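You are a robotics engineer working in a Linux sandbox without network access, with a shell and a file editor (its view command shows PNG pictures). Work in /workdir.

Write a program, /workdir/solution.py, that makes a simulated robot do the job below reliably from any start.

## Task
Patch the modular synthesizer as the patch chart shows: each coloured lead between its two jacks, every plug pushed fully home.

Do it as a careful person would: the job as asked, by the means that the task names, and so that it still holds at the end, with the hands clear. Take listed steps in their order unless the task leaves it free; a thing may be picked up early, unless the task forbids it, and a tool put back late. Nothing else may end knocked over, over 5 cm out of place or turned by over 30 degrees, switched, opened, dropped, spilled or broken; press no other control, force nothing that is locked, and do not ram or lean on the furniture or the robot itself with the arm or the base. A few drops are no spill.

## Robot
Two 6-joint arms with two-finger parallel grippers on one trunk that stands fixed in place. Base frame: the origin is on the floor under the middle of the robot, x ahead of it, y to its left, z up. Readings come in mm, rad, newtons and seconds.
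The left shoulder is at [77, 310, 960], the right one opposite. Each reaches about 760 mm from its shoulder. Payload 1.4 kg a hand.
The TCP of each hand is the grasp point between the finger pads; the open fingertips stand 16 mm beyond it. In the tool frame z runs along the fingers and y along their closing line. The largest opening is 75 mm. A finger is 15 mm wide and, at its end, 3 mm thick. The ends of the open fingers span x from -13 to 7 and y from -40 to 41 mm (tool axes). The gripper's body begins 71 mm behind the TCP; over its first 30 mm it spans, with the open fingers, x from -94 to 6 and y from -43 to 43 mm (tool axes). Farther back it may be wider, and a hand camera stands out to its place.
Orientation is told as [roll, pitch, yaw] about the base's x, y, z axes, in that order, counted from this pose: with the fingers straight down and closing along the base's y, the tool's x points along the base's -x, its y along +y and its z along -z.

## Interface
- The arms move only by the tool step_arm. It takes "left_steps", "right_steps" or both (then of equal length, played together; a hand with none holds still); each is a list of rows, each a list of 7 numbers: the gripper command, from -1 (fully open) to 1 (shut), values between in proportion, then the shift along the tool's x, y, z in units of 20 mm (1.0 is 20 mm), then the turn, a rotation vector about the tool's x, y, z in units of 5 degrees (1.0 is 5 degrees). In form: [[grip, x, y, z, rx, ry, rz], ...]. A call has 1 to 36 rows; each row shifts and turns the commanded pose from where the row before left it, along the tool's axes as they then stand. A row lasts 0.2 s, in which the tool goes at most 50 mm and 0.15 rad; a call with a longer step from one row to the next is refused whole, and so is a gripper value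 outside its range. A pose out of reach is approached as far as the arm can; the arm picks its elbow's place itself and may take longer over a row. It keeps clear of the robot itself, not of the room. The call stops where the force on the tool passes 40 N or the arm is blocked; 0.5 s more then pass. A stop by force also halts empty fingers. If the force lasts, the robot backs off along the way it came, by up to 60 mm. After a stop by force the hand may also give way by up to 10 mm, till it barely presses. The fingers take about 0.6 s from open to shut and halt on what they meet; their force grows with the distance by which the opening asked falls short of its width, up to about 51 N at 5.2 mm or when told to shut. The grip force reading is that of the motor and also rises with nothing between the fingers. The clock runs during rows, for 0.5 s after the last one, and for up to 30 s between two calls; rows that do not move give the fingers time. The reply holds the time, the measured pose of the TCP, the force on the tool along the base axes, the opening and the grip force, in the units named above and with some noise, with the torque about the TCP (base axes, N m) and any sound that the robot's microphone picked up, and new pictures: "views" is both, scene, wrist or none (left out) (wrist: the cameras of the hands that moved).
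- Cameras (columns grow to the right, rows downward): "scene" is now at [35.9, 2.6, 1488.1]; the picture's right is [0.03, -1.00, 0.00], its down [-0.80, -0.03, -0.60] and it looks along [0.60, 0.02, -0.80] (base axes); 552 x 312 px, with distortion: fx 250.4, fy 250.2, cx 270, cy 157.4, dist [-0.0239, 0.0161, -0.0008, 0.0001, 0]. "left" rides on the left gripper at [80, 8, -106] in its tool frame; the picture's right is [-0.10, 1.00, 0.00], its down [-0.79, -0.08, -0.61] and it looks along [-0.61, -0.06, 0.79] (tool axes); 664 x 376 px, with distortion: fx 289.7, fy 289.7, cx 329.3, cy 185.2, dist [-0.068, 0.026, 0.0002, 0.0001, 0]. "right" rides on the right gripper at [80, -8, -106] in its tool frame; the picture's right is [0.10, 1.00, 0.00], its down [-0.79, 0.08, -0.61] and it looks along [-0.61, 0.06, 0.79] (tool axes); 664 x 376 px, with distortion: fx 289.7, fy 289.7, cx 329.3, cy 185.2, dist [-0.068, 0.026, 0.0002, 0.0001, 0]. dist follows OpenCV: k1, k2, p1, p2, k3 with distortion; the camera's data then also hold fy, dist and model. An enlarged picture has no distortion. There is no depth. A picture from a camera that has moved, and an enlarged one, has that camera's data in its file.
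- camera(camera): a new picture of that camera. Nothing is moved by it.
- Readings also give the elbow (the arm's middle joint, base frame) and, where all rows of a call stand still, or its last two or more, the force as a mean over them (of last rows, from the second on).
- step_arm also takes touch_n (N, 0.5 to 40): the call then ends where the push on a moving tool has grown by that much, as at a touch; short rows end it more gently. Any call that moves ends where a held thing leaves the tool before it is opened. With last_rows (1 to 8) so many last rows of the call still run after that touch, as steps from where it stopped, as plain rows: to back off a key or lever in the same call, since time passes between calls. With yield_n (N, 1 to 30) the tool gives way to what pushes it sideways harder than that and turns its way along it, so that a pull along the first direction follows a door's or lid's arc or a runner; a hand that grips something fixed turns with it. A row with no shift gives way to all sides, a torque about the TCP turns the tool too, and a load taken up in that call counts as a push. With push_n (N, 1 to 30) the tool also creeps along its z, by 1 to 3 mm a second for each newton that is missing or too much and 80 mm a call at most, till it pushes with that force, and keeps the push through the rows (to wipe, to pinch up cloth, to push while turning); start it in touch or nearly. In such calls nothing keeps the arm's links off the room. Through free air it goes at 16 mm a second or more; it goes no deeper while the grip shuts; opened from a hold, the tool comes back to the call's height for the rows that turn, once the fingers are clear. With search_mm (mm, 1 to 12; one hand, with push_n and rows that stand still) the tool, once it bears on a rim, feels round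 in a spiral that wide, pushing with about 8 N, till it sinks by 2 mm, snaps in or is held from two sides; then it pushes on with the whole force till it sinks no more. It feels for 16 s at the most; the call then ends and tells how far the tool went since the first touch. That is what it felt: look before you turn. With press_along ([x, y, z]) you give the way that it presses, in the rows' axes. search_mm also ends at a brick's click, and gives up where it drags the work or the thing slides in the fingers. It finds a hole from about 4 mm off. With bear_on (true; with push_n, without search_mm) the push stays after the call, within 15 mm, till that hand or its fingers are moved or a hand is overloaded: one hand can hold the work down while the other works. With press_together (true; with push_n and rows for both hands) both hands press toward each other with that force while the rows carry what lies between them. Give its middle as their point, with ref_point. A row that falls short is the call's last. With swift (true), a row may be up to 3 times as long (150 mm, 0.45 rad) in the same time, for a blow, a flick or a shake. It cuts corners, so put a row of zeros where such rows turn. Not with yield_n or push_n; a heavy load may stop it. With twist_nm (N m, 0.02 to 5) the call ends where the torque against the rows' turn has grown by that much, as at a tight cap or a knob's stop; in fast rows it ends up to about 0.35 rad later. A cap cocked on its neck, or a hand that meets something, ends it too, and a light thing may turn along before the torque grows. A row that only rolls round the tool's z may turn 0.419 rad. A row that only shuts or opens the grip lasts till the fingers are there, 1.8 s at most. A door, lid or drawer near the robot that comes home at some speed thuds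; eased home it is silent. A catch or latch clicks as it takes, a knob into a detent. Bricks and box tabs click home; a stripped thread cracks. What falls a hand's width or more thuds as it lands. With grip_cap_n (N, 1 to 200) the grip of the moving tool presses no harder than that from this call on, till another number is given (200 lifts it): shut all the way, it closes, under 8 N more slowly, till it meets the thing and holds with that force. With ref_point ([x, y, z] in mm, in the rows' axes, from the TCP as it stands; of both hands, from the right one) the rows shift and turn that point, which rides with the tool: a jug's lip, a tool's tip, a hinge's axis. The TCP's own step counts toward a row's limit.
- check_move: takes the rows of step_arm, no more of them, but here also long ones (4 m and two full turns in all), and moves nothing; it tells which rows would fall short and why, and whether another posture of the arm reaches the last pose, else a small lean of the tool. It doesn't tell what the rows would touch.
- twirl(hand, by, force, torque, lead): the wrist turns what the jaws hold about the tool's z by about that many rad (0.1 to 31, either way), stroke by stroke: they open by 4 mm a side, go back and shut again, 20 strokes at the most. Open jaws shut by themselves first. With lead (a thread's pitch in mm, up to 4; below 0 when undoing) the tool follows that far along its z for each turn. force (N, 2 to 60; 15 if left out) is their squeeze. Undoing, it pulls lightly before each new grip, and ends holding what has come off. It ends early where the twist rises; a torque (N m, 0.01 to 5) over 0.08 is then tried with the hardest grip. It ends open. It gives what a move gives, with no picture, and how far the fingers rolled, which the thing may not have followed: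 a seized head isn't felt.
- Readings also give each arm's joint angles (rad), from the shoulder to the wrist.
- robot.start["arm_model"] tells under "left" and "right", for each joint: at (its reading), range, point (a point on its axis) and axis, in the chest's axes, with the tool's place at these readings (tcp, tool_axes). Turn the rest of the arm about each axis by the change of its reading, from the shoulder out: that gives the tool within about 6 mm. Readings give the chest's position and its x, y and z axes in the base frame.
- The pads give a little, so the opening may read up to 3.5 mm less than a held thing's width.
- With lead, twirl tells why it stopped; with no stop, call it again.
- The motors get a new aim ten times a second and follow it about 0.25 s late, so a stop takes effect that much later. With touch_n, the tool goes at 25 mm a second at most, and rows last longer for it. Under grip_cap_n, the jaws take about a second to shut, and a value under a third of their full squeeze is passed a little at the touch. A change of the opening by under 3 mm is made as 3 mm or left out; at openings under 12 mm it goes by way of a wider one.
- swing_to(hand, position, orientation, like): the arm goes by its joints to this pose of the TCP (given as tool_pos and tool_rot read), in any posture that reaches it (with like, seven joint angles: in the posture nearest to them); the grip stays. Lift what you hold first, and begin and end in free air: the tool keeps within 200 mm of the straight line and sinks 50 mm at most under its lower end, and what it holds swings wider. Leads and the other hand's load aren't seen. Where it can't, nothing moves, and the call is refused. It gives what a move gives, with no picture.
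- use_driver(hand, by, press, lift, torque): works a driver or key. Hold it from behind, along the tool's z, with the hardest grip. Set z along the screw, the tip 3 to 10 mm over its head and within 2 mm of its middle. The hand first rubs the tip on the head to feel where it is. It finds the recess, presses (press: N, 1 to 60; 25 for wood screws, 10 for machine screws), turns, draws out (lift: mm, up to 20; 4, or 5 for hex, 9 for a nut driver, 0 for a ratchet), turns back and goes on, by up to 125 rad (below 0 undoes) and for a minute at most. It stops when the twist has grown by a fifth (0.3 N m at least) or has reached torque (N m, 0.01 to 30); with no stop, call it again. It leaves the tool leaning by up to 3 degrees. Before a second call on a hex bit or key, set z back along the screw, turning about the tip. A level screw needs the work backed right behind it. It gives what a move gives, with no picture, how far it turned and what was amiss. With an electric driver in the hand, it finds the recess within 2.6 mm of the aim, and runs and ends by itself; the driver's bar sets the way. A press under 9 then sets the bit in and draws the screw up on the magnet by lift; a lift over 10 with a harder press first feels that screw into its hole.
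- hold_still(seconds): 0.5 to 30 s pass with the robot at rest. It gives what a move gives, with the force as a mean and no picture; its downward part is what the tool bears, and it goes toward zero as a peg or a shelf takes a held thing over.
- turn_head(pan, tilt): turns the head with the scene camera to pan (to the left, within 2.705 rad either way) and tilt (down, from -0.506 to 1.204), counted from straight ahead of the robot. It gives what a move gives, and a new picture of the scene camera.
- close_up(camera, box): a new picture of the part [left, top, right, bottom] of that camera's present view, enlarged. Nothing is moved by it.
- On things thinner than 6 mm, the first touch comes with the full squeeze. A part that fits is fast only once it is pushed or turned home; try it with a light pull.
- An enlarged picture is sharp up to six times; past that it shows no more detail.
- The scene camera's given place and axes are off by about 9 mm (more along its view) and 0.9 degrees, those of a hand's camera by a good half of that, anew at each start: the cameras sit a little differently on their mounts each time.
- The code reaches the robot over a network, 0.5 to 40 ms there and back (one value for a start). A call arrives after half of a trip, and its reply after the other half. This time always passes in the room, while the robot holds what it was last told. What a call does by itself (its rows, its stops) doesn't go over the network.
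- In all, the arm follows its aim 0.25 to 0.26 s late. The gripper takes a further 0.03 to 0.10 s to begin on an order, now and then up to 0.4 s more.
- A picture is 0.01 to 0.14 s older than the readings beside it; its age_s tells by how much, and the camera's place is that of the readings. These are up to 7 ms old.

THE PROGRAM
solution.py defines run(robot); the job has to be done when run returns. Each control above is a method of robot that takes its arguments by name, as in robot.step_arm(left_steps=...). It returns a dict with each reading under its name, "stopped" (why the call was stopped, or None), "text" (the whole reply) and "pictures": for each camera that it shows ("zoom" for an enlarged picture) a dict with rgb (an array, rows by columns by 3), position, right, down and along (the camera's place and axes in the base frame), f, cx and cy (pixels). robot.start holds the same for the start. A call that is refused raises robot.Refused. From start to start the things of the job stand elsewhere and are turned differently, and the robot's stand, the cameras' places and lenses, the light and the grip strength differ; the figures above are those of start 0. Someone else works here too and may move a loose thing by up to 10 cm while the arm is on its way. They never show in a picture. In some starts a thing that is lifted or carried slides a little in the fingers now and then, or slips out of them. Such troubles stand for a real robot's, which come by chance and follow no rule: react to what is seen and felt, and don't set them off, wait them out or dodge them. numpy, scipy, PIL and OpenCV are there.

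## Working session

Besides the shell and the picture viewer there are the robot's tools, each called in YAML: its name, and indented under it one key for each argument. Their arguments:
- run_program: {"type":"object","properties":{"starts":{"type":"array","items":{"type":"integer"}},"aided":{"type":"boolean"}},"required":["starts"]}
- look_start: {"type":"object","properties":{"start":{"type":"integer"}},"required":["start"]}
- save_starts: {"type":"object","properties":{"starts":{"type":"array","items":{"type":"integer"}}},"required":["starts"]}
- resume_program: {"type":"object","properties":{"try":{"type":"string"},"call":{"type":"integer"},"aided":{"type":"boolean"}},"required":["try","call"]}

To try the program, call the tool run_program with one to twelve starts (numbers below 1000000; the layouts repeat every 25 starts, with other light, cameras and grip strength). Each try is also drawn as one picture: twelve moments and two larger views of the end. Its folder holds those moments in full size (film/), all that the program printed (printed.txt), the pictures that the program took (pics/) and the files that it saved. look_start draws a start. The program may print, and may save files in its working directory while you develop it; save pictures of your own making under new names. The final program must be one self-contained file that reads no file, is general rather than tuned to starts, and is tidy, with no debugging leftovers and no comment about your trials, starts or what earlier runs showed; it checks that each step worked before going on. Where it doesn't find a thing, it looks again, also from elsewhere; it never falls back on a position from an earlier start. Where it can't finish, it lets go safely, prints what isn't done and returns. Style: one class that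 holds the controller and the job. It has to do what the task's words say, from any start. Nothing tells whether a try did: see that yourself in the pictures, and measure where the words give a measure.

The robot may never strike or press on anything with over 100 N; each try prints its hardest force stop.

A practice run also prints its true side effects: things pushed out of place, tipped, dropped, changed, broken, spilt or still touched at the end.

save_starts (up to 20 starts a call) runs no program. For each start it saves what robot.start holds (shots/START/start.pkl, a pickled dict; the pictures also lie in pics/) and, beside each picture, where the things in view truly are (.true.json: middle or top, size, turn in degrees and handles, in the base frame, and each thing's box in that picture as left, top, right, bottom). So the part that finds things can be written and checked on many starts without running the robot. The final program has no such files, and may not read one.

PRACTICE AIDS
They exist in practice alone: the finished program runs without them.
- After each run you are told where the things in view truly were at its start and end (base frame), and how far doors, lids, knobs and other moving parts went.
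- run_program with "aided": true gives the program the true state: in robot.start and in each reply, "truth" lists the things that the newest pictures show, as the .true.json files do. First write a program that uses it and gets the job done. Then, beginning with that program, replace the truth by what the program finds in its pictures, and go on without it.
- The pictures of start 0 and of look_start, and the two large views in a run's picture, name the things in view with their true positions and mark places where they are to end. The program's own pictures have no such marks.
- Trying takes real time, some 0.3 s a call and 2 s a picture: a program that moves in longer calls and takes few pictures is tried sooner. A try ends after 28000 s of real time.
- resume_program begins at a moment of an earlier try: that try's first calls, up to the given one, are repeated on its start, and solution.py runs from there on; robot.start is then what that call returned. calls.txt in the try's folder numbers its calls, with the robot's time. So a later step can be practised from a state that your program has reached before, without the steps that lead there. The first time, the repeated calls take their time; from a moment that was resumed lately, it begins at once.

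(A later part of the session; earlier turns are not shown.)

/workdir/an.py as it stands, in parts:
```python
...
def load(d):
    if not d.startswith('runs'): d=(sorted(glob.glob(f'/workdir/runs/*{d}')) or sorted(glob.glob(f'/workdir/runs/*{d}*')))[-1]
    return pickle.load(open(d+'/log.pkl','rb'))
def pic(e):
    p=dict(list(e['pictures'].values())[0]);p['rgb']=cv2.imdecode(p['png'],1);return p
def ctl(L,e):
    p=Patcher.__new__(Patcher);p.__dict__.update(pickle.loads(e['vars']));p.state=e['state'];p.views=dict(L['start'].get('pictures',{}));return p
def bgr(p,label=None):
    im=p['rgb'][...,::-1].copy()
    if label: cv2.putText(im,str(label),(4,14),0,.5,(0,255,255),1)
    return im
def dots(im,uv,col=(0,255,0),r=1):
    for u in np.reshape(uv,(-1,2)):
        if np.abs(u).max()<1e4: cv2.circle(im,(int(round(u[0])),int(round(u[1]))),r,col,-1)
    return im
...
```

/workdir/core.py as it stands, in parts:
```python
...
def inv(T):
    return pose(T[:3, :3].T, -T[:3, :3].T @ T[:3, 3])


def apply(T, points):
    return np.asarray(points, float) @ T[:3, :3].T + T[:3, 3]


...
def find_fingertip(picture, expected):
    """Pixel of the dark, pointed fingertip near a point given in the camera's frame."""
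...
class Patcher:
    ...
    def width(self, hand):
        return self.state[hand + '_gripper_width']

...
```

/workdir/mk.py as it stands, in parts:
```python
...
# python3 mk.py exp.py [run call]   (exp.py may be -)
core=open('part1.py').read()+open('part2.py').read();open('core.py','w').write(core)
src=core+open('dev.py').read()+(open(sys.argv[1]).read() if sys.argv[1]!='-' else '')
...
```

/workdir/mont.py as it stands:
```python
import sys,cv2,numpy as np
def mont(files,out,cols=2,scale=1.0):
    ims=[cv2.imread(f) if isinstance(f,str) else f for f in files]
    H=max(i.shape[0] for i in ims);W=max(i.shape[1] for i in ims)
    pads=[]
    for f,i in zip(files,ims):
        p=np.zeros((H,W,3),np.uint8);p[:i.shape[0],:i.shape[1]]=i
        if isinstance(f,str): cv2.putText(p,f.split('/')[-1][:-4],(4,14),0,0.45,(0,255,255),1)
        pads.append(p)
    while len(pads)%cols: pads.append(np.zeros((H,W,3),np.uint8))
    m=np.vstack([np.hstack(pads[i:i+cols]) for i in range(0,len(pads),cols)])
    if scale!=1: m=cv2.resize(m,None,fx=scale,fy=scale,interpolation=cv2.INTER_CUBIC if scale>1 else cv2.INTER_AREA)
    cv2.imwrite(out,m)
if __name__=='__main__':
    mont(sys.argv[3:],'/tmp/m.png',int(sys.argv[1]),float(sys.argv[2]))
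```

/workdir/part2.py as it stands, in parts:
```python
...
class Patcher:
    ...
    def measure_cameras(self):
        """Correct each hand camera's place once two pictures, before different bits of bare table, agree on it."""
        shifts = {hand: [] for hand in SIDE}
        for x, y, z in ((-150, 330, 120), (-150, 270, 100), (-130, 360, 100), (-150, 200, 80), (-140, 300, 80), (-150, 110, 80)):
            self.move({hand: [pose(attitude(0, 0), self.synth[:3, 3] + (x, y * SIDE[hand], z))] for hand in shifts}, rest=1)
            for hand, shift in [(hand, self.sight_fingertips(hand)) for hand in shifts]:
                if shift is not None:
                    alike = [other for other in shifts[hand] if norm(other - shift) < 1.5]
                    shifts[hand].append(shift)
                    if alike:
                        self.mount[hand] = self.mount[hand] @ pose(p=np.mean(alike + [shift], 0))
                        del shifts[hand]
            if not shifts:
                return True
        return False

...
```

run_program:
  starts: [12,245,246,293,236,237,283,13,210,6,21,20]
  aided: true

```text
start 12: the program ran to its end; ended at 18 s after 22 calls; force stops 0; side effects: none; picture: runs/038_start12/film.png
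truly, at the start (base frame, mm): red patch lead middle [628.0, 23.0, 752.0]; patch plug middle [714.0, 42.0, 755.0], turned -92.0 degrees; patch plug middle [712.0, -2.0, 755.0], turned -92.0 degrees; yellow patch lead middle [630.0, 114.0, 752.0]; patch plug middle [717.0, 132.0, 755.0], turned -92.0 degrees; patch plug middle [715.0, 88.0, 755.0], turned -92.0 degrees; green patch lead middle [622.0, -157.0, 752.0]; patch plug middle [708.0, -138.0, 755.0], turned -92.0 degrees; patch plug middle [707.0, -182.0, 755.0], turned -92.0 degrees; blue patch lead middle [625.0, -67.0, 752.0]; patch plug middle [711.0, -48.0, 755.0], turned -92.0 degrees; patch plug middle [710.0, -92.0, 755.0], turned -92.0 degrees; modular synthesizer middle [494.0, -18.0, 791.0], turned -92.0 degrees; synthesizer work board middle [536.0, -19.0, 744.0], turned -92.0 degrees
truly, at the end (base frame, mm): red patch lead middle [628.0, 23.0, 752.0]; patch plug middle [714.0, 42.0, 755.0], turned -92.0 degrees; patch plug middle [712.0, -2.0, 755.0], turned -92.0 degrees; yellow patch lead middle [630.0, 114.0, 752.0]; patch plug middle [717.0, 132.0, 755.0], turned -92.0 degrees; patch plug middle [715.0, 88.0, 755.0], turned -92.0 degrees; green patch lead middle [622.0, -157.0, 752.0]; patch plug middle [708.0, -138.0, 755.0], turned -92.0 degrees; patch plug middle [707.0, -182.0, 755.0], turned -92.0 degrees; blue patch lead middle [625.0, -67.0, 752.0]; patch plug middle [711.0, -48.0, 755.0], turned -92.0 degrees; patch plug middle [710.0, -92.0, 755.0], turned -92.0 degrees; modular synthesizer middle [494.0, -18.0, 791.0], turned -92.0 degrees; synthesizer work board middle [536.0, -19.0, 744.0], turned -92.0 degrees; teal t-shirt middle [752.0, 420.0, 751.0], its own corners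 (two of the hem, then the upper outer ends) [[595.0, 374.0, 749.0], [595.0, 466.0, 750.0], [697.0, 520.0, 750.0], [697.0, 319.0, 750.0]], the middle of its top edge [569.0, 420.0, 742.0], 28% lying open; patch chart middle [919.0, 0.0, 873.0], turned -101.0 degrees
seated set() []

start 245: the program ran to its end; ended at 18 s after 22 calls; force stops 0; side effects: none; picture: runs/038_start245/film.png
truly, at the start (base frame, mm): red patch lead middle [625.0, -25.0, 752.0]; patch plug middle [710.0, -3.0, 755.0], turned -90.0 degrees; patch plug middle [710.0, -47.0, 755.0], turned -90.0 degrees; yellow patch lead middle [625.0, 65.0, 752.0]; patch plug middle [710.0, 87.0, 755.0], turned -90.0 degrees; patch plug middle [710.0, 43.0, 755.0], turned -90.0 degrees; green patch lead middle [625.0, -205.0, 752.0]; patch plug middle [710.0, -183.0, 755.0], turned -90.0 degrees; patch plug middle [710.0, -227.0, 755.0], turned -90.0 degrees; blue patch lead middle [625.0, -115.0, 752.0]; patch plug middle [710.0, -93.0, 755.0], turned -90.0 degrees; patch plug middle [710.0, -137.0, 755.0], turned -90.0 degrees; modular synthesizer middle [492.0, -70.0, 791.0], turned -90.0 degrees; synthesizer work board middle [535.0, -70.0, 744.0], turned -90.0 degrees
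truly, at the end (base frame, mm): red patch lead middle [625.0, -25.0, 752.0]; patch plug middle [710.0, -3.0, 755.0], turned -90.0 degrees; patch plug middle [710.0, -47.0, 755.0], turned -90.0 degrees; yellow patch lead middle [625.0, 65.0, 752.0]; patch plug middle [710.0, 87.0, 755.0], turned -90.0 degrees; patch plug middle [710.0, 43.0, 755.0], turned -90.0 degrees; green patch lead middle [625.0, -205.0, 752.0]; patch plug middle [710.0, -183.0, 755.0], turned -90.0 degrees; patch plug middle [710.0, -227.0, 755.0], turned -90.0 degrees; blue patch lead middle [625.0, -115.0, 752.0]; patch plug middle [710.0, -93.0, 755.0], turned -90.0 degrees; patch plug middle [710.0, -137.0, 755.0], turned -90.0 degrees; modular synthesizer middle [492.0, -70.0, 791.0], turned -90.0 degrees; synthesizer work board middle [535.0, -70.0, 744.0], turned -90.0 degrees; teal t-shirt middle [752.0, 370.0, 751.0], its own corners (two of the hem, then the upper outer ends) [[595.0, 324.0, 749.0], [595.0, 416.0, 750.0], [697.0, 470.0, 750.0], [697.0, 269.0, 750.0]], the middle of its top edge [569.0, 370.0, 742.0], 28% lying open; patch chart middle [912.0, 2.0, 873.0], turned -102.0 degrees
seated set() []

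start 246: the program ran to its end; ended at 19 s after 22 calls; force stops 0; side effects: none; picture: runs/038_start246/film.png
truly, at the start (base frame, mm): red patch lead middle [625.0, -75.0, 752.0]; patch plug middle [710.0, -53.0, 755.0], turned -90.0 degrees; patch plug middle [710.0, -97.0, 755.0], turned -90.0 degrees; yellow patch lead middle [625.0, 15.0, 752.0]; patch plug middle [710.0, 37.0, 755.0], turned -90.0 degrees; patch plug middle [710.0, -7.0, 755.0], turned -90.0 degrees; green patch lead middle [625.0, -255.0, 752.0]; patch plug middle [710.0, -233.0, 755.0], turned -90.0 degrees; patch plug middle [710.0, -277.0, 755.0], turned -90.0 degrees; blue patch lead middle [625.0, -165.0, 752.0]; patch plug middle [710.0, -143.0, 755.0], turned -90.0 degrees; patch plug middle [710.0, -187.0, 755.0], turned -90.0 degrees; modular synthesizer middle [492.0, -120.0, 791.0], turned -90.0 degrees; synthesizer work board middle [535.0, -120.0, 744.0], turned -90.0 degrees
truly, at the end (base frame, mm): red patch lead middle [625.0, -75.0, 752.0]; patch plug middle [710.0, -53.0, 755.0], turned -90.0 degrees; patch plug middle [710.0, -97.0, 755.0], turned -90.0 degrees; yellow patch lead middle [625.0, 15.0, 752.0]; patch plug middle [710.0, 37.0, 755.0], turned -90.0 degrees; patch plug middle [710.0, -7.0, 755.0], turned -90.0 degrees; green patch lead middle [625.0, -255.0, 752.0]; patch plug middle [710.0, -233.0, 755.0], turned -90.0 degrees; patch plug middle [710.0, -277.0, 755.0], turned -90.0 degrees; blue patch lead middle [625.0, -165.0, 752.0]; patch plug middle [710.0, -143.0, 755.0], turned -90.0 degrees; patch plug middle [710.0, -187.0, 755.0], turned -90.0 degrees; modular synthesizer middle [492.0, -120.0, 791.0], turned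 -90.0 degrees; synthesizer work board middle [535.0, -120.0, 744.0], turned -90.0 degrees; teal t-shirt middle [752.0, 320.0, 751.0], its own corners (two of the hem, then the upper outer ends) [[595.0, 274.0, 749.0], [595.0, 366.0, 750.0], [697.0, 420.0, 750.0], [697.0, 219.0, 750.0]], the middle of its top edge [569.0, 320.0, 742.0], 28% lying open
seated set() []

start 293: the program ran to its end; ended at 18 s after 22 calls; force stops 0; side effects: none; picture: runs/038_start293/film.png
truly, at the start (base frame, mm): red patch lead middle [625.0, 25.0, 752.0]; patch plug middle [710.0, 47.0, 755.0], turned -90.0 degrees; patch plug middle [710.0, 3.0, 755.0], turned -90.0 degrees; yellow patch lead middle [625.0, 115.0, 752.0]; patch plug middle [710.0, 137.0, 755.0], turned -90.0 degrees; patch plug middle [710.0, 93.0, 755.0], turned -90.0 degrees; green patch lead middle [625.0, -155.0, 752.0]; patch plug middle [710.0, -133.0, 755.0], turned -90.0 degrees; patch plug middle [710.0, -177.0, 755.0], turned -90.0 degrees; blue patch lead middle [625.0, -65.0, 752.0]; patch plug middle [710.0, -43.0, 755.0], turned -90.0 degrees; patch plug middle [710.0, -87.0, 755.0], turned -90.0 degrees; modular synthesizer middle [492.0, -20.0, 791.0], turned -90.0 degrees; synthesizer work board middle [535.0, -20.0, 744.0], turned -90.0 degrees
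truly, at the end (base frame, mm): red patch lead middle [625.0, 25.0, 752.0]; patch plug middle [710.0, 47.0, 755.0], turned -90.0 degrees; patch plug middle [710.0, 3.0, 755.0], turned -90.0 degrees; yellow patch lead middle [625.0, 115.0, 752.0]; patch plug middle [710.0, 137.0, 755.0], turned -90.0 degrees; patch plug middle [710.0, 93.0, 755.0], turned -90.0 degrees; green patch lead middle [625.0, -155.0, 752.0]; patch plug middle [710.0, -133.0, 755.0], turned -90.0 degrees; patch plug middle [710.0, -177.0, 755.0], turned -90.0 degrees; blue patch lead middle [625.0, -65.0, 752.0]; patch plug middle [710.0, -43.0, 755.0], turned -90.0 degrees; patch plug middle [710.0, -87.0, 755.0], turned -90.0 degrees; modular synthesizer middle [492.0, -20.0, 791.0], turned -90.0 degrees; synthesizer work board middle [535.0, -20.0, 744.0], turned -90.0 degrees; teal t-shirt middle [752.0, 420.0, 751.0], its own corners (two of the hem, then the upper outer ends) [[595.0, 374.0, 749.0], [595.0, 466.0, 750.0], [697.0, 520.0, 750.0], [697.0, 319.0, 750.0]], the middle of its top edge [569.0, 420.0, 742.0], 28% lying open; patch chart middle [922.0, 39.0, 873.0], turned -97.0 degrees
seated set() []

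start 236: the program ran to its end; ended at 18 s after 22 calls; force stops 0; side effects: none; picture: runs/038_start236/film.png
truly, at the start (base frame, mm): red patch lead middle [625.0, 25.0, 752.0]; patch plug middle [710.0, 47.0, 755.0], turned -90.0 degrees; patch plug middle [710.0, 3.0, 755.0], turned -90.0 degrees; yellow patch lead middle [625.0, 115.0, 752.0]; patch plug middle [710.0, 137.0, 755.0], turned -90.0 degrees; patch plug middle [710.0, 93.0, 755.0], turned -90.0 degrees; green patch lead middle [625.0, -155.0, 752.0]; patch plug middle [710.0, -133.0, 755.0], turned -90.0 degrees; patch plug middle [710.0, -177.0, 755.0], turned -90.0 degrees; blue patch lead middle [625.0, -65.0, 752.0]; patch plug middle [710.0, -43.0, 755.0], turned -90.0 degrees; patch plug middle [710.0, -87.0, 755.0], turned -90.0 degrees; modular synthesizer middle [492.0, -20.0, 791.0], turned -90.0 degrees; synthesizer work board middle [535.0, -20.0, 744.0], turned -90.0 degrees
truly, at the end (base frame, mm): red patch lead middle [625.0, 25.0, 752.0]; patch plug middle [710.0, 47.0, 755.0], turned -90.0 degrees; patch plug middle [710.0, 3.0, 755.0], turned -90.0 degrees; yellow patch lead middle [625.0, 115.0, 752.0]; patch plug middle [710.0, 137.0, 755.0], turned -90.0 degrees; patch plug middle [710.0, 93.0, 755.0], turned -90.0 degrees; green patch lead middle [625.0, -155.0, 752.0]; patch plug middle [710.0, -133.0, 755.0], turned -90.0 degrees; patch plug middle [710.0, -177.0, 755.0], turned -90.0 degrees; blue patch lead middle [625.0, -65.0, 752.0]; patch plug middle [710.0, -43.0, 755.0], turned -90.0 degrees; patch plug middle [710.0, -87.0, 755.0], turned -90.0 degrees; modular synthesizer middle [492.0, -20.0, 791.0], turned -90.0 degrees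; synthesizer work board middle [535.0, -20.0, 744.0], turned -90.0 degrees; teal t-shirt middle [752.0, 420.0, 751.0], its own corners (two of the hem, then the upper outer ends) [[595.0, 374.0, 749.0], [595.0, 466.0, 750.0], [697.0, 520.0, 750.0], [697.0, 319.0, 750.0]], the middle of its top edge [569.0, 420.0, 742.0], 28% lying open
seated set() []

start 237: the program ran to its end; ended at 18 s after 22 calls; force stops 0; side effects: none; picture: runs/038_start237/film.png
truly, at the start (base frame, mm): red patch lead middle [628.0, 23.0, 752.0]; patch plug middle [714.0, 42.0, 755.0], turned -92.0 degrees; patch plug middle [712.0, -2.0, 755.0], turned -92.0 degrees; yellow patch lead middle [630.0, 114.0, 752.0]; patch plug middle [717.0, 132.0, 755.0], turned -92.0 degrees; patch plug middle [715.0, 88.0, 755.0], turned -92.0 degrees; green patch lead middle [622.0, -157.0, 752.0]; patch plug middle [708.0, -138.0, 755.0], turned -92.0 degrees; patch plug middle [707.0, -182.0, 755.0], turned -92.0 degrees; blue patch lead middle [625.0, -67.0, 752.0]; patch plug middle [711.0, -48.0, 755.0], turned -92.0 degrees; patch plug middle [710.0, -92.0, 755.0], turned -92.0 degrees; modular synthesizer middle [494.0, -18.0, 791.0], turned -92.0 degrees; synthesizer work board middle [536.0, -19.0, 744.0], turned -92.0 degrees
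truly, at the end (base frame, mm): red patch lead middle [628.0, 23.0, 752.0]; patch plug middle [714.0, 42.0, 755.0], turned -92.0 degrees; patch plug middle [712.0, -2.0, 755.0], turned -92.0 degrees; yellow patch lead middle [630.0, 114.0, 752.0]; patch plug middle [717.0, 132.0, 755.0], turned -92.0 degrees; patch plug middle [715.0, 88.0, 755.0], turned -92.0 degrees; green patch lead middle [622.0, -157.0, 752.0]; patch plug middle [708.0, -138.0, 755.0], turned -92.0 degrees; patch plug middle [707.0, -182.0, 755.0], turned -92.0 degrees; blue patch lead middle [625.0, -67.0, 752.0]; patch plug middle [711.0, -48.0, 755.0], turned -92.0 degrees; patch plug middle [710.0, -92.0, 755.0], turned -92.0 degrees; modular synthesizer middle [494.0, -18.0, 791.0], turned -92.0 degrees; synthesizer work board middle [536.0, -19.0, 744.0], turned -92.0 degrees; teal t-shirt middle [752.0, 420.0, 751.0], its own corners (two of the hem, then the upper outer ends) [[595.0, 374.0, 749.0], [595.0, 466.0, 750.0], [697.0, 520.0, 750.0], [697.0, 319.0, 750.0]], the middle of its top edge [569.0, 420.0, 742.0], 28% lying open; patch chart middle [919.0, 0.0, 873.0], turned -101.0 degrees
seated set() []

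start 283: the program ran to its end; ended at 18 s after 22 calls; force stops 0; side effects: none; picture: runs/038_start283/film.png
truly, at the start (base frame, mm): red patch lead middle [625.0, 25.0, 752.0]; patch plug middle [710.0, 47.0, 755.0], turned -90.0 degrees; patch plug middle [710.0, 3.0, 755.0], turned -90.0 degrees; yellow patch lead middle [625.0, 115.0, 752.0]; patch plug middle [710.0, 137.0, 755.0], turned -90.0 degrees; patch plug middle [710.0, 93.0, 755.0], turned -90.0 degrees; green patch lead middle [625.0, -155.0, 752.0]; patch plug middle [710.0, -133.0, 755.0], turned -90.0 degrees; patch plug middle [710.0, -177.0, 755.0], turned -90.0 degrees; blue patch lead middle [625.0, -65.0, 752.0]; patch plug middle [710.0, -43.0, 755.0], turned -90.0 degrees; patch plug middle [710.0, -87.0, 755.0], turned -90.0 degrees; modular synthesizer middle [492.0, -20.0, 791.0], turned -90.0 degrees; synthesizer work board middle [535.0, -20.0, 744.0], turned -90.0 degrees
truly, at the end (base frame, mm): red patch lead middle [625.0, 25.0, 752.0]; patch plug middle [710.0, 47.0, 755.0], turned -90.0 degrees; patch plug middle [710.0, 3.0, 755.0], turned -90.0 degrees; yellow patch lead middle [625.0, 115.0, 752.0]; patch plug middle [710.0, 137.0, 755.0], turned -90.0 degrees; patch plug middle [710.0, 93.0, 755.0], turned -90.0 degrees; green patch lead middle [625.0, -155.0, 752.0]; patch plug middle [710.0, -133.0, 755.0], turned -90.0 degrees; patch plug middle [710.0, -177.0, 755.0], turned -90.0 degrees; blue patch lead middle [625.0, -65.0, 752.0]; patch plug middle [710.0, -43.0, 755.0], turned -90.0 degrees; patch plug middle [710.0, -87.0, 755.0], turned -90.0 degrees; modular synthesizer middle [492.0, -20.0, 791.0], turned -90.0 degrees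; synthesizer work board middle [535.0, -20.0, 744.0], turned -90.0 degrees; teal t-shirt middle [752.0, 420.0, 751.0], its own corners (two of the hem, then the upper outer ends) [[595.0, 374.0, 749.0], [595.0, 466.0, 750.0], [697.0, 520.0, 750.0], [697.0, 319.0, 750.0]], the middle of its top edge [569.0, 420.0, 742.0], 28% lying open; patch chart middle [930.0, 40.0, 873.0], turned -92.0 degrees
seated set() []

start 13: the program ran to its end; ended at 18 s after 22 calls; force stops 0; side effects: none; picture: runs/038_start13/film.png
truly, at the start (base frame, mm): red patch lead middle [625.0, 75.0, 752.0]; patch plug middle [710.0, 97.0, 755.0], turned -90.0 degrees; patch plug middle [710.0, 53.0, 755.0], turned -90.0 degrees; yellow patch lead middle [625.0, 165.0, 752.0]; patch plug middle [710.0, 187.0, 755.0], turned -90.0 degrees; patch plug middle [710.0, 143.0, 755.0], turned -90.0 degrees; green patch lead middle [625.0, -105.0, 752.0]; patch plug middle [710.0, -83.0, 755.0], turned -90.0 degrees; patch plug middle [710.0, -127.0, 755.0], turned -90.0 degrees; blue patch lead middle [625.0, -15.0, 752.0]; patch plug middle [710.0, 7.0, 755.0], turned -90.0 degrees; patch plug middle [710.0, -37.0, 755.0], turned -90.0 degrees; modular synthesizer middle [492.0, 30.0, 791.0], turned -90.0 degrees; synthesizer work board middle [535.0, 30.0, 744.0], turned -90.0 degrees
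truly, at the end (base frame, mm): red patch lead middle [625.0, 75.0, 752.0]; patch plug middle [710.0, 97.0, 755.0], turned -90.0 degrees; patch plug middle [710.0, 53.0, 755.0], turned -90.0 degrees; yellow patch lead middle [625.0, 165.0, 752.0]; patch plug middle [710.0, 187.0, 755.0], turned -90.0 degrees; patch plug middle [710.0, 143.0, 755.0], turned -90.0 degrees; green patch lead middle [625.0, -105.0, 752.0]; patch plug middle [710.0, -83.0, 755.0], turned -90.0 degrees; patch plug middle [710.0, -127.0, 755.0], turned -90.0 degrees; blue patch lead middle [625.0, -15.0, 752.0]; patch plug middle [710.0, 7.0, 755.0], turned -90.0 degrees; patch plug middle [710.0, -37.0, 755.0], turned -90.0 degrees; modular synthesizer middle [492.0, 30.0, 791.0], turned -90.0 degrees; synthesizer work board middle [535.0, 30.0, 744.0], turned -90.0 degrees; teal t-shirt middle [752.0, 470.0, 751.0], its own corners (two of the hem, then the upper outer ends) [[595.0, 424.0, 749.0], [595.0, 516.0, 750.0], [697.0, 570.0, 750.0], [697.0, 369.0, 750.0]], the middle of its top edge [569.0, 470.0, 742.0], 28% lying open
seated set() []

start 210: the program ran to its end; ended at 17 s after 22 calls; force stops 0; side effects: none; picture: runs/038_start210/film.png
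truly, at the start (base frame, mm): red patch lead middle [625.0, 75.0, 752.0]; patch plug middle [710.0, 97.0, 755.0], turned -90.0 degrees; patch plug middle [710.0, 53.0, 755.0], turned -90.0 degrees; yellow patch lead middle [625.0, 165.0, 752.0]; patch plug middle [710.0, 187.0, 755.0], turned -90.0 degrees; patch plug middle [710.0, 143.0, 755.0], turned -90.0 degrees; green patch lead middle [625.0, -105.0, 752.0]; blue patch lead middle [625.0, -15.0, 752.0]; patch plug middle [710.0, 7.0, 755.0], turned -90.0 degrees; patch plug middle [710.0, -37.0, 755.0], turned -90.0 degrees; modular synthesizer middle [492.0, 30.0, 791.0], turned -90.0 degrees; synthesizer work board middle [535.0, 30.0, 744.0], turned -90.0 degrees
truly, at the end (base frame, mm): red patch lead middle [625.0, 75.0, 752.0]; patch plug middle [710.0, 97.0, 755.0], turned -90.0 degrees; patch plug middle [710.0, 53.0, 755.0], turned -90.0 degrees; yellow patch lead middle [625.0, 165.0, 752.0]; patch plug middle [710.0, 187.0, 755.0], turned -90.0 degrees; patch plug middle [710.0, 143.0, 755.0], turned -90.0 degrees; green patch lead middle [625.0, -105.0, 752.0]; patch plug middle [710.0, -83.0, 755.0], turned -90.0 degrees; patch plug middle [710.0, -127.0, 755.0], turned -90.0 degrees; blue patch lead middle [625.0, -15.0, 752.0]; patch plug middle [710.0, 7.0, 755.0], turned -90.0 degrees; patch plug middle [710.0, -37.0, 755.0], turned -90.0 degrees; modular synthesizer middle [492.0, 30.0, 791.0], turned -90.0 degrees; synthesizer work board middle [535.0, 30.0, 744.0], turned -90.0 degrees; patch chart middle [910.0, 111.0, 873.0], turned -90.0 degrees; teal t-shirt middle [752.0, 470.0, 751.0], its own corners (two of the hem, then the upper outer ends) [[595.0, 424.0, 749.0],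 [595.0, 516.0, 750.0], [697.0, 570.0, 750.0], [697.0, 369.0, 750.0]], the middle of its top edge [569.0, 470.0, 742.0], 28% lying open
seated set() []

start 6: the program ran to its end; ended at 18 s after 22 calls; force stops 0; side effects: none; picture: runs/038_start6/film.png
truly, at the start (base frame, mm): red patch lead middle [625.0, 125.0, 752.0]; patch plug middle [710.0, 147.0, 755.0], turned -90.0 degrees; patch plug middle [710.0, 103.0, 755.0], turned -90.0 degrees; yellow patch lead middle [625.0, 215.0, 752.0]; patch plug middle [710.0, 237.0, 755.0], turned -90.0 degrees; patch plug middle [710.0, 193.0, 755.0], turned -90.0 degrees; green patch lead middle [625.0, -55.0, 752.0]; patch plug middle [710.0, -33.0, 755.0], turned -90.0 degrees; patch plug middle [710.0, -77.0, 755.0], turned -90.0 degrees; blue patch lead middle [625.0, 35.0, 752.0]; patch plug middle [710.0, 57.0, 755.0], turned -90.0 degrees; patch plug middle [710.0, 13.0, 755.0], turned -90.0 degrees; modular synthesizer middle [492.0, 80.0, 791.0], turned -90.0 degrees; synthesizer work board middle [535.0, 80.0, 744.0], turned -90.0 degrees
truly, at the end (base frame, mm): red patch lead middle [625.0, 125.0, 752.0]; patch plug middle [710.0, 147.0, 755.0], turned -90.0 degrees; patch plug middle [710.0, 103.0, 755.0], turned -90.0 degrees; yellow patch lead middle [625.0, 215.0, 752.0]; patch plug middle [710.0, 237.0, 755.0], turned -90.0 degrees; patch plug middle [710.0, 193.0, 755.0], turned -90.0 degrees; green patch lead middle [625.0, -55.0, 752.0]; patch plug middle [710.0, -33.0, 755.0], turned -90.0 degrees; patch plug middle [710.0, -77.0, 755.0], turned -90.0 degrees; blue patch lead middle [625.0, 35.0, 752.0]; patch plug middle [710.0, 57.0, 755.0], turned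 -90.0 degrees; patch plug middle [710.0, 13.0, 755.0], turned -90.0 degrees; modular synthesizer middle [492.0, 80.0, 791.0], turned -90.0 degrees; synthesizer work board middle [535.0, 80.0, 744.0], turned -90.0 degrees
seated set() []

start 21: the program ran to its end; ended at 20 s after 24 calls; force stops 0; side effects: none; picture: runs/038_start21/film.png
truly, at the start (base frame, mm): red patch lead middle [625.0, -75.0, 752.0]; patch plug middle [710.0, -53.0, 755.0], turned -90.0 degrees; patch plug middle [710.0, -97.0, 755.0], turned -90.0 degrees; yellow patch lead middle [625.0, 15.0, 752.0]; patch plug middle [710.0, 37.0, 755.0], turned -90.0 degrees; patch plug middle [710.0, -7.0, 755.0], turned -90.0 degrees; green patch lead middle [625.0, -255.0, 752.0]; patch plug middle [710.0, -233.0, 755.0], turned -90.0 degrees; patch plug middle [710.0, -277.0, 755.0], turned -90.0 degrees; blue patch lead middle [625.0, -165.0, 752.0]; patch plug middle [710.0, -143.0, 755.0], turned -90.0 degrees; patch plug middle [710.0, -187.0, 755.0], turned -90.0 degrees; modular synthesizer middle [492.0, -120.0, 791.0], turned -90.0 degrees; synthesizer work board middle [535.0, -120.0, 744.0], turned -90.0 degrees
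truly, at the end (base frame, mm): red patch lead middle [625.0, -75.0, 752.0]; patch plug middle [710.0, -53.0, 755.0], turned -90.0 degrees; patch plug middle [710.0, -97.0, 755.0], turned -90.0 degrees; yellow patch lead middle [625.0, 15.0, 752.0]; patch plug middle [710.0, 37.0, 755.0], turned -90.0 degrees; patch plug middle [710.0, -7.0, 755.0], turned -90.0 degrees; green patch lead middle [625.0, -255.0, 752.0]; patch plug middle [710.0, -233.0, 755.0], turned -90.0 degrees; patch plug middle [710.0, -277.0, 755.0], turned -90.0 degrees; blue patch lead middle [625.0, -165.0, 752.0]; patch plug middle [710.0, -143.0, 755.0], turned -90.0 degrees; patch plug middle [710.0, -187.0, 755.0], turned -90.0 degrees; modular synthesizer middle [492.0, -120.0, 791.0], turned -90.0 degrees; synthesizer work board middle [535.0, -120.0, 744.0], turned -90.0 degrees; teal t-shirt middle [752.0, 320.0, 751.0], its own corners (two of the hem, then the upper outer ends) [[595.0, 274.0, 749.0], [595.0, 366.0, 750.0], [697.0, 420.0, 750.0], [697.0, 219.0, 750.0]], the middle of its top edge [569.0, 320.0, 742.0], 28% lying open
seated set() []

start 20: the program ran to its end; ended at 17 s after 22 calls; force stops 0; side effects: none; picture: runs/038_start20/film.png
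truly, at the start (base frame, mm): red patch lead middle [625.0, -25.0, 752.0]; patch plug middle [710.0, -3.0, 755.0], turned -90.0 degrees; patch plug middle [710.0, -47.0, 755.0], turned -90.0 degrees; yellow patch lead middle [625.0, 65.0, 752.0]; patch plug middle [710.0, 43.0, 755.0], turned -90.0 degrees; green patch lead middle [625.0, -205.0, 752.0]; patch plug middle [710.0, -183.0, 755.0], turned -90.0 degrees; patch plug middle [710.0, -227.0, 755.0], turned -90.0 degrees; blue patch lead middle [625.0, -115.0, 752.0]; patch plug middle [710.0, -93.0, 755.0], turned -90.0 degrees; patch plug middle [710.0, -137.0, 755.0], turned -90.0 degrees; modular synthesizer middle [492.0, -70.0, 791.0], turned -90.0 degrees; synthesizer work board middle [535.0, -70.0, 744.0], turned -90.0 degrees
truly, at the end (base frame, mm): red patch lead middle [625.0, -25.0, 752.0]; patch plug middle [710.0, -3.0, 755.0], turned -90.0 degrees; patch plug middle [710.0, -47.0, 755.0], turned -90.0 degrees; yellow patch lead middle [625.0, 65.0, 752.0]; patch plug middle [710.0, 87.0, 755.0], turned -90.0 degrees; patch plug middle [710.0, 43.0, 755.0], turned -90.0 degrees; green patch lead middle [625.0, -205.0, 752.0]; patch plug middle [710.0, -183.0, 755.0], turned -90.0 degrees; patch plug middle [710.0, -227.0, 755.0], turned -90.0 degrees; blue patch lead middle [625.0, -115.0, 752.0]; patch plug middle [710.0, -93.0, 755.0], turned -90.0 degrees; patch plug middle [710.0, -137.0, 755.0], turned -90.0 degrees; modular synthesizer middle [492.0, -70.0, 791.0], turned -90.0 degrees; synthesizer work board middle [535.0, -70.0, 744.0], turned -90.0 degrees; teal t-shirt middle [752.0, 370.0, 751.0], its own corners (two of the hem, then the upper outer ends) [[595.0, 324.0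, 749.0], [595.0, 416.0, 750.0], [697.0, 470.0, 750.0], [697.0, 269.0, 750.0]], the middle of its top edge [569.0, 370.0, 742.0], 28% lying open; patch chart middle [912.0, 2.0, 873.0], turned -102.0 degrees
seated set() []
```

```bash
cd /workdir && cat > /tmp/f3.py <<'E'
exec(open('/workdir/an.py').read())
ims=[]
for d in sorted(glob.glob('runs/038*')):
    L=load(d);print(d[9:],*[l.split('] ',1)[1].strip()[11:] for l in open(d+'/dev.txt') if 'fingertips' in l],'|',*[l.split('] ',1)[1].split('[')[1][:-2] for l in open(d+'/dev.txt') if 'synth by' in l][:2])
    for e in [e for e in L['log'] if e['tag']=='sight_fingertips' and 'pictures' in e]:
        if not d.endswith(('t12','246','t21','t6')): continue
        p=ctl(L,e);hand=e['kw']['camera'];P=pic(e)
        half = p.width(hand) / 2 + 1.2
        tips = apply(inv(p.mount[hand]), [(7, -half, 16), (7, half, 16)])
        im=bgr(P,d[-8:]+hand);dots(im,[f for f in [find_fingertip(P, tip) for tip in tips] if f is not None],(0,255,0),3);ims.append(im)
mont(ims,'/tmp/m.png',4,.55)
E
python3 /tmp/f3.py
```

```text
start12 left [-0.94 -3.33  4.34] right [-1.16  6.1  10.5 ] left [-0.94 -3.33  4.34] right [-1.16  6.1  10.49] | -11.6   7.9 -22.5 -2.9 11.  -6.3
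start13 left [-0.76  2.01  8.21] right [ 5.81 -7.85  2.37] left [-0.88  2.94  7.56] right [ 5.81 -7.84  2.3 ] |   2.9 -16.2  18.5   0.6 -18.2   2.2
start20 left [3.15 3.38 1.66] right [ 2.26 -1.22  4.92] left [3.13 3.37 1.73] right [ 2.25 -1.22  4.92] |  -5.5   5.5 -21.8 8.4 6.3 7.6
start21 left [-6.01 -0.24  3.16] right [ 0.32 -3.2   8.57] left None right [ 0.31 -3.2   8.58] left [-6.01 -0.24  3.16] |  -6.9 -19.5  -9.6  -5.9 -12.5 -17.5
start210 left [-3.44 -3.06 11.59] right [ 2.3  -0.58 -0.15] left [-3.41 -3.07 11.69] right [ 2.3  -0.58 -0.09] |  -1.9 -11.   -4.4  6.1 13.7 11.2
start236 left [-8.89 -7.28  1.47] right [-3.98 -1.6   2.99] left [-8.92 -7.28  1.49] right [-3.99 -1.59  2.97] | -10.2  15.1  -9.6 -3.8 18.9  4.7
start237 left [-1.92 -2.24  2.31] right [-5.71  2.52 -6.26] left [-1.93 -2.24  2.32] right [-5.72  2.51 -6.24] | -13.5   3.  -15.2 -5.4  8.   4.2
start245 left [-3.2  -5.84  4.82] right [ 2.36 -2.51  9.43] left [-3.19 -5.84  4.78] right [ 2.38 -2.51  9.39] | -29.1  21.1 -28.5 -14.3  18.3  -1.3
start246 left [ 3.44 -1.17  8.05] right [-0.99 -1.12 -2.28] left [ 3.44 -1.17  8.1 ] right [-0.96 -1.11 -2.34] | -33.9  11.6  -7.1 -35.7  19.3 -17. 
start283 left [-2.63 -3.03  8.85] right [-0.14  4.77 -0.04] left [-2.62 -3.03  8.82] right [-0.14  4.73  0.05] |  1.1 -1.7 -5.9 -17.5  -3.8 -18.9
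start293 left [ 0.61 -0.38 -1.68] right [-3.65  4.2   0.1 ] left [ 0.61 -0.38 -1.69] right [-3.64  4.2   0.13] |  14.4 -16.6  -1.4  9.1  8.5 -3. 
start6 left [-2.43  4.57  6.32] right [-2.35 -1.84 -1.36] left [-2.4   4.56  6.36] right [-2.35 -1.85 -1.38] |  16.9 -36.8  28.8  3.7 -8.7  0.3
```

View /tmp/m.png

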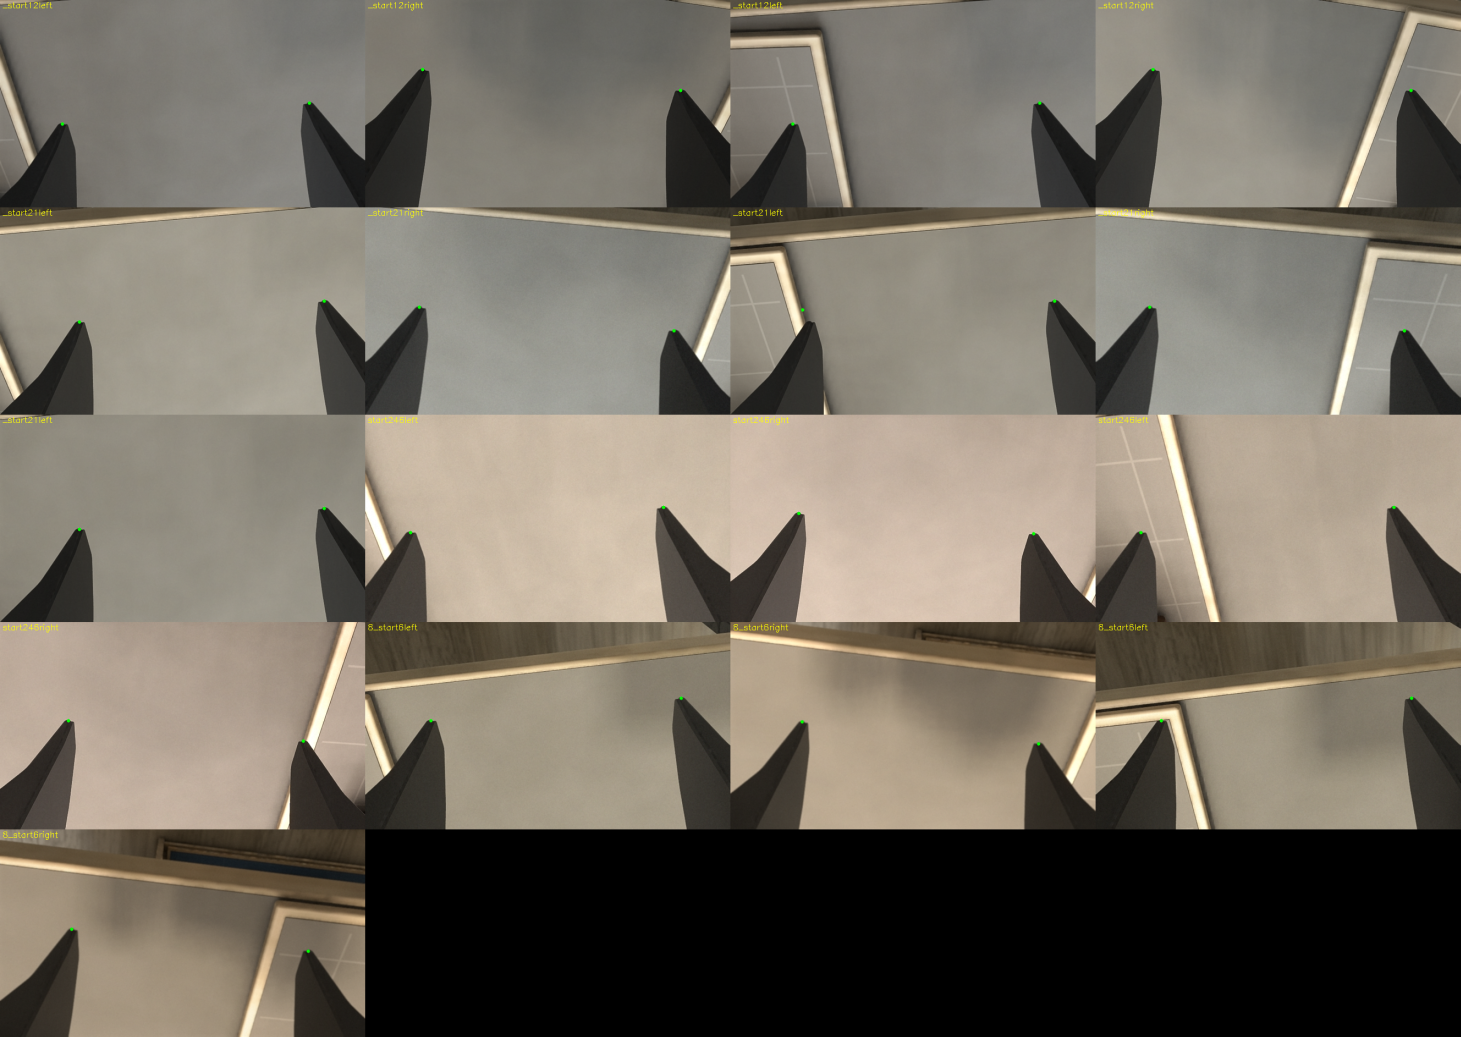

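```bash
cd /workdir && python3 - <<'E'
s=open('part2.py').read()
s=s.replace("((-150, 330, 120), (-150, 270, 100), (-130, 360, 100), (-150, 200, 80), (-140, 300, 80), (-150, 110, 80))","((-135, 380, 120), (-140, 340, 100), (-120, 360, 100), (-140, 290, 90), (-140, 110, 80))").replace("norm(other - shift) < 1.5","norm(other - shift) < 1]"[:-1])
open('part2.py','w').write(s)
E
cat > /tmp/s.py <<'E'
import sys,glob,re
for d in sorted(glob.glob(f'/workdir/runs/{sys.argv[1]}*')):
    t=open(d+'/dev.txt').read();L=t.split('\n')
    c=lambda k:sum(k in l for l in L)
    ev=[];cur=''
    for l in L:
        m=re.match(r'\[(\d+) t\d+\] ([A-Z_]+) (\w+) (\w+)',l)
        if m and m[2] not in('SURVEY','ARMS'): cur=f'{m[2][:4]}:{m[3][0]}{m[4][0]}'
        if re.search(r'(cable|plug|held|hold) None|by \w+ None|-> False|carry False|tow False|SURVEY False',l) or 'STOPPED' in l or 'PUT_DOWN' in l or 'thud' in l or 'reach' in l and l.startswith('    >'):
            ev.append(cur+' '+re.sub(r' t\d+\]\s*',']',l.strip())[:46])
    st=[float(x) for x in re.findall(r'stroke ([\d.]+)',t)]
    sv=re.findall(r'SURVEY True synth (\[.*?\] \S+)',t)
    print(d[18:],'lay',c('LAY_LEAD'),'take',c('TAKE_PLUG'),'feel',c('feel'),'seat',c('SEAT '),'strokes',len(st),'max',max(st or [0]),'end',sv[-1] if sv else '');[print('     ',e) for e in ev[:int(sys.argv[2]) if len(sys.argv)>2 else 8]]
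E
python3 /tmp/s.py 037 6; cat /tmp/c.py | head -30
```

```text
start10 lay 5 take 10 feel 11 seat 8 strokes 17 max 26.0 end [1.88 0.02] -0.0
      PUT_:yl [184]PUT_DOWN yellow left [-41.0, 245.0, 9.0, 
      PUT_:yl [202]PUT_DOWN yellow left [-35.0, 47.0, 18.0, 
start14 lay 10 take 8 feel 9 seat 8 strokes 16 max 23.0 end [ 0.96 -0.01] -0.0
      LAY_:yl [124]cable None
start17 lay 4 take 8 feel 8 seat 7 strokes 16 max 26.0 end [0.05 0.28] -0.1
start203 lay 4 take 8 feel 8 seat 8 strokes 21 max 32.0 end [7.55 1.15] -2.3
start210 lay 4 take 8 feel 9 seat 8 strokes 17 max 26.0 end [0.72 0.02] 0.1
      SEAT:l5 STOPPED 255 stopped in row 9 (left hand): the 
start216 lay 4 take 8 feel 8 seat 9 strokes 21 max 35.0 end [ 9.77 -3.89] 3.2
      SEAT:r7 STOPPED 69 stopped in row 12 (right hand): the
      SEAT:l0 [304]synth by left None
start220 lay 4 take 8 feel 9 seat 8 strokes 19 max 26.0 end [ 0.3  -0.01] -0.0
      SEAT:r6 STOPPED 196 stopped in row 9 (right hand): the
start245 lay 3 take 8 feel 14 seat 14 strokes 29 max 32.0 end [18.63  9.6 ] -8.9
      PUT_:rl [327]PUT_DOWN red left [-51.0, 147.0, 18.0, -1
      STAR:rl [356]held None 10.6
      PUT_:rl [357]PUT_DOWN red left [-42.0, 150.0, 18.0, -1
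      TAKE:rl [367]-> False
      SEAT:l0 STOPPED 438 stopped in row 12 (left hand): the
      SEAT:l0 STOPPED 452 stopped in row 3 (left hand): the 
start246 lay 9 take 23 feel 9 seat 13 strokes 30 max 35.0 end [16.51  2.08] -9.3
      TAKE:gr [42]-> False
      TAKE:gr [51]-> False
      TAKE:gr [60]-> False
      TAKE:gr [69]-> False
      TAKE:gr [93]-> False
      TAKE:gr [102]-> False
start287 lay 4 take 8 feel 8 seat 8 strokes 20 max 32.0 end [ 5.42 -0.96] 0.8
start293 lay 6 take 8 feel 8 seat 8 strokes 19 max 32.0 end [ 3.51 -1.06] 0.8
start81 lay 4 take 8 feel 9 seat 8 strokes 18 max 29.0 end [3.88 1.61] -1.0
import re,glob,sys,numpy as np
np.set_printoptions(suppress=True,linewidth=200,precision=1)
V=lambda s:np.array(s.split(),float)
E=[]
for d in sorted(glob.glob('/workdir/runs/'+sys.argv[1]+'*')):
    last={};out=[];err=None;jack=None
    for l in open((glob.glob(d+'/**/dev.txt',recursive=True)+[d+'/printed.txt'])[0]):
        if 'START_PLUG' in l: jack=l.split()[-1]
        if ' SEAT ' in l: jack=l.split()[4]
        m=re.search(r'synth by.* pin \[(.*?)\].*err \[(.*?)\]',l)
        if m: err=V(m[2]);pin=V(m[1])
        tips=re.findall(r'([lr]) tip\[(.*?)\]',l)
        if ' stroke ' in l:
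            h,t=tips[1];t=V(t);f=l.split()[3][:2]
            if h in last: out.append(f"{h}{jack}/{f}:{(t-last[h])[0]:.0f},{(t-last[h])[1]:.0f}")
            if f=='13': E.append(np.r_[err,pin[0]])
        for h,t in tips: last[h]=V(t)
    print(d[-8:],' '.join(out))
E=np.array(E);print(E.mean(0),E.std(0),np.percentile(E,[2,10,50,90,98],axis=0))
```

```bash
cd /workdir && python3 /tmp/c.py 037_ | grep -v "^.*24[56]" | cut -c1-330; grep "LAY_LEAD\|spot\|cable\|tow\|   yellow\|TAKE_\|hanging" runs/037_start14/dev.txt | sed -n 12,62p | cut -c1-170
```

```text
_start10 l7/13:3,-2 l7/23:0,0 l4/13:-2,-2 l4/23:0,-0 r1/13:-1,-1 r1/23:-1,-2 r2/13:0,-2 r2/23:2,2 l8/13:-0,-1 l8/23:1,-3 l8/26:2,1 l6/13:-1,-2 l6/23:-0,-2 r0/13:-1,0 r0/23:-1,2 r5/13:-0,3 r5/23:1,0
_start14 l7/13:-2,-3 l7/23:1,-0 l4/13:-0,-1 l4/23:0,-2 r2/13:1,3 r2/23:0,3 r1/13:-1,3 r1/23:2,1 l8/13:2,0 l8/23:0,-2 l6/13:3,-1 l6/23:2,-1 r0/13:1,3 r0/23:2,2 r5/13:2,3 r5/23:2,0
_start17 r2/13:-2,0 r2/23:-0,2 r1/13:-0,0 r1/23:-3,4 l7/13:1,-2 l7/23:-1,-2 l4/13:0,-3 l4/23:2,-1 r0/13:-1,2 r0/23:1,-1 r5/13:-2,1 r5/23:-1,2 l8/13:0,-2 l8/23:-0,-2 l8/26:1,-1 l6/13:2,-2
start203 l7/13:1,-1 l7/23:-0,-2 l4/13:-2,-4 l4/23:1,-1 r2/13:-1,-2 r2/23:-4,-1 r1/13:-3,-5 r1/23:-2,-0 l8/13:-2,-2 l8/23:-0,-2 l8/26:0,-3 l8/29:1,-2 l6/13:2,-4 l6/26:-1,-5 r0/13:-4,-3 r0/23:-2,-3 r0/26:-6,-7 r0/29:-2,-1 r0/32:-4,-2 r5/13:-4,-2 r5/29:-3,-3
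start210 l7/13:-1,-1 l7/23:-0,-1 l4/13:-0,-1 l4/23:1,1 r2/13:-2,-0 r2/23:-1,-1 r1/13:-2,0 r1/23:-1,2 r0/13:-2,1 r0/23:-1,0 r5/13:-2,-1 r5/23:-3,4 l8/13:0,-0 l8/23:-1,-1 l8/26:-0,-0 l6/13:1,-2 l6/23:2,1
start216 l7/13:1,-3 l7/23:2,0 l7/26:2,-2 l7/29:1,-2 l7/32:1,-2 l7/35:-2,-4 l4/13:1,-4 l4/29:1,-3 r2/13:-2,-0 r2/26:-2,2 r1/13:-1,1 r1/23:-1,3 l8/13:1,-4 l8/23:2,-2 l8/26:0,-5 l6/13:-1,-4 l6/23:2,-4 r0/13:-2,0 r0/23:-1,2 r5/13:-1,2 r5/23:-0,1
start220 l7/13:2,-4 l7/23:3,-1 l7/26:3,-6 l4/13:1,-5 l4/23:1,-3 l8/13:1,-6 l8/13:-0,-4 l8/23:1,-2 l8/26:1,-1 l6/13:1,-7 l6/23:-1,-5 r0/13:-2,0 r0/23:1,1 r5/13:-0,3 r5/23:-1,2 r2/13:-2,2 r2/23:-0,2 r1/13:-2,-0 r1/23:-1,-0
start287 l7/13:-1,-3 l7/23:2,-2 l4/13:-0,-4 l4/23:2,-2 r2/13:0,0 r2/23:-1,2 r1/13:-1,3 r1/23:-1,2 l8/13:1,-3 l8/23:1,-4 l8/26:-1,-3 l8/29:1,-4 l8/32:0,-3 l6/13:1,-5 l6/29:1,-2 r0/13:-2,4 r0/26:-0,2 r0/29:-1,2 r5/13:-1,4 r5/26:1,2
start293 l7/13:-0,-0 l7/23:-1,-0 l4/13:-2,-1 l4/23:0,-0 r2/13:0,2 r2/23:2,0 r1/13:1,-0 r1/23:-0,2 l8/13:-2,-2 l8/23:-2,-4 l8/26:-1,-1 l8/29:-2,-2 l8/32:-2,-2 l6/13:-2,-3 l6/29:-1,-2 r0/13:-1,-0 r0/26:1,-0 r5/13:1,-0 r5/23:1,3
_start81 r2/13:-0,2 r2/23:0,0 r1/13:-0,0 r1/23:-1,1 r0/13:-1,4 r0/23:3,-0 r0/26:0,3 r0/29:-2,3 r5/13:1,0 r5/26:-1,1 l8/13:-1,-0 l8/23:-1,-1 l6/13:-4,-1 l6/23:0,0 r7/13:-2,4 r7/23:-1,2 r4/13:-2,2 r4/23:-2,4
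[1.3 0.1 0.1 4. ] [1.  0.6 0.6 1.3] [[-0.8 -1.1 -1.1 -0. ]
 [ 0.3 -0.5 -0.5  2.9]
 [ 1.3  0.   0.   4.1]
 [ 2.6  0.9  0.7  5.2]
 [ 3.4  1.   1.1  6.1]]
     yellow [256.4 132.6   2. ] hd-30 pitch-0.0 TRUE [254. 132.   2.] hd-29 tilt90 err [2.4 0.6 0. ]
[112 t141] LAY_LEAD yellow left [203.0, 162.0, -2.0, -30.0, 42.0] 32 77.0 0
[114 t147]   cable [631.9  132.84 774.  ]
[122 t156] LAY_LEAD yellow left [194.0, 165.0, -2.0, -36.0, 39.0] 32 87.0 0
[124 t161]   cable None
[129 t166] LAY_LEAD yellow left [221.0, 153.0, -2.0, -30.0, 45.0] 32 57.0 0
[131 t171]   cable [651.66 129.7  774.  ]
[139 t180] LAY_LEAD yellow left [202.0, 161.0, -1.0, -48.0, 48.0] 32 77.0 0
[141 t185]   cable [638.63 141.07 770.  ]
[149 t194] LAY_LEAD yellow left [193.0, 165.0, -2.0, -54.0, 45.0] 42 87.0 0
[151 t200]   cable [629.13 143.66 770.  ]
[159 t209] LAY_LEAD yellow left [200.0, 118.0, -2.0, -48.0, 45.0] 42 77.0 0
[161 t214]   cable [652.68 101.59 750.  ]
[164 t220]   spot (-115.0, np.float64(170.0))
[166 t224]    hanging True l tip[  1.3 260.1 277.8] lag[ 1.4  0.2 -2.2] w2.2 [array([ -7., 268., 100.]), array([ 50., 257., 256.])]
     yellow [-58.6 170.    2. ] hd-0 pitch-0.0 TRUE [-60. 169.   2.] hd-3 tilt90 err [1.4 1.  0. ]
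     yellow [-52.  237.7  -7. ] hd6 pitch-0.0 TRUE [-53. 237.  -7.] hd7 tilt90 err [1.  0.7 0. ]
[172 t233] TAKE_PLUG yellow left [-46.0, 170.0, 18.0, -0.0, 180.0]
     yellow [-58.4 229.8  -7. ] hd48 pitch-0.0 TRUE [-60. 228.  -4.] hd50 tilt82 err [ 1.6  1.8 -3. ]
[203 t274] TAKE_PLUG yellow left [-50.0, 240.0, 9.0, 48.0, 180.0]
[234 t317] LAY_LEAD blue right [203.0, -65.0, -1.0, 54.0, 48.0] 54 77.0 0
[236 t323]   cable [656.58 -83.56 750.  ]
[239 t330]   spot (-115.0, np.float64(-170.0))
[241 t334]    hanging True r tip[  -0.2 -259.4  278.8] lag[-0.1  0.5 -1.1] w2.7 [array([ -66., -279.,   97.]), array([  43., -259.,  255.])]
[247 t343] TAKE_PLUG blue right [-46.0, -170.0, 18.0, -0.0, 180.0]
[280 t384] TAKE_PLUG blue right [-59.0, -241.0, 9.0, -48.0, 180.0]
[320 t431] LAY_LEAD red left [202.0, 65.0, -1.0, -54.0, 48.0] 54 77.0 0
[322 t437]   cable [655.69  48.57 750.  ]
[325 t444]   spot (-115.0, np.float64(170.0))
[327 t448]    hanging True l tip[  1.6 261.5 278.1] lag[ 1.7  1.5 -1.9] w2.7 [array([ 49., 264., 253.]), array([-41., 270.,  94.])]
[333 t457] TAKE_PLUG red left [-45.0, 174.0, 18.0, -0.0, 180.0]
[366 t498] TAKE_PLUG red left [-44.0, 238.0, 9.0, 24.0, 180.0]
```

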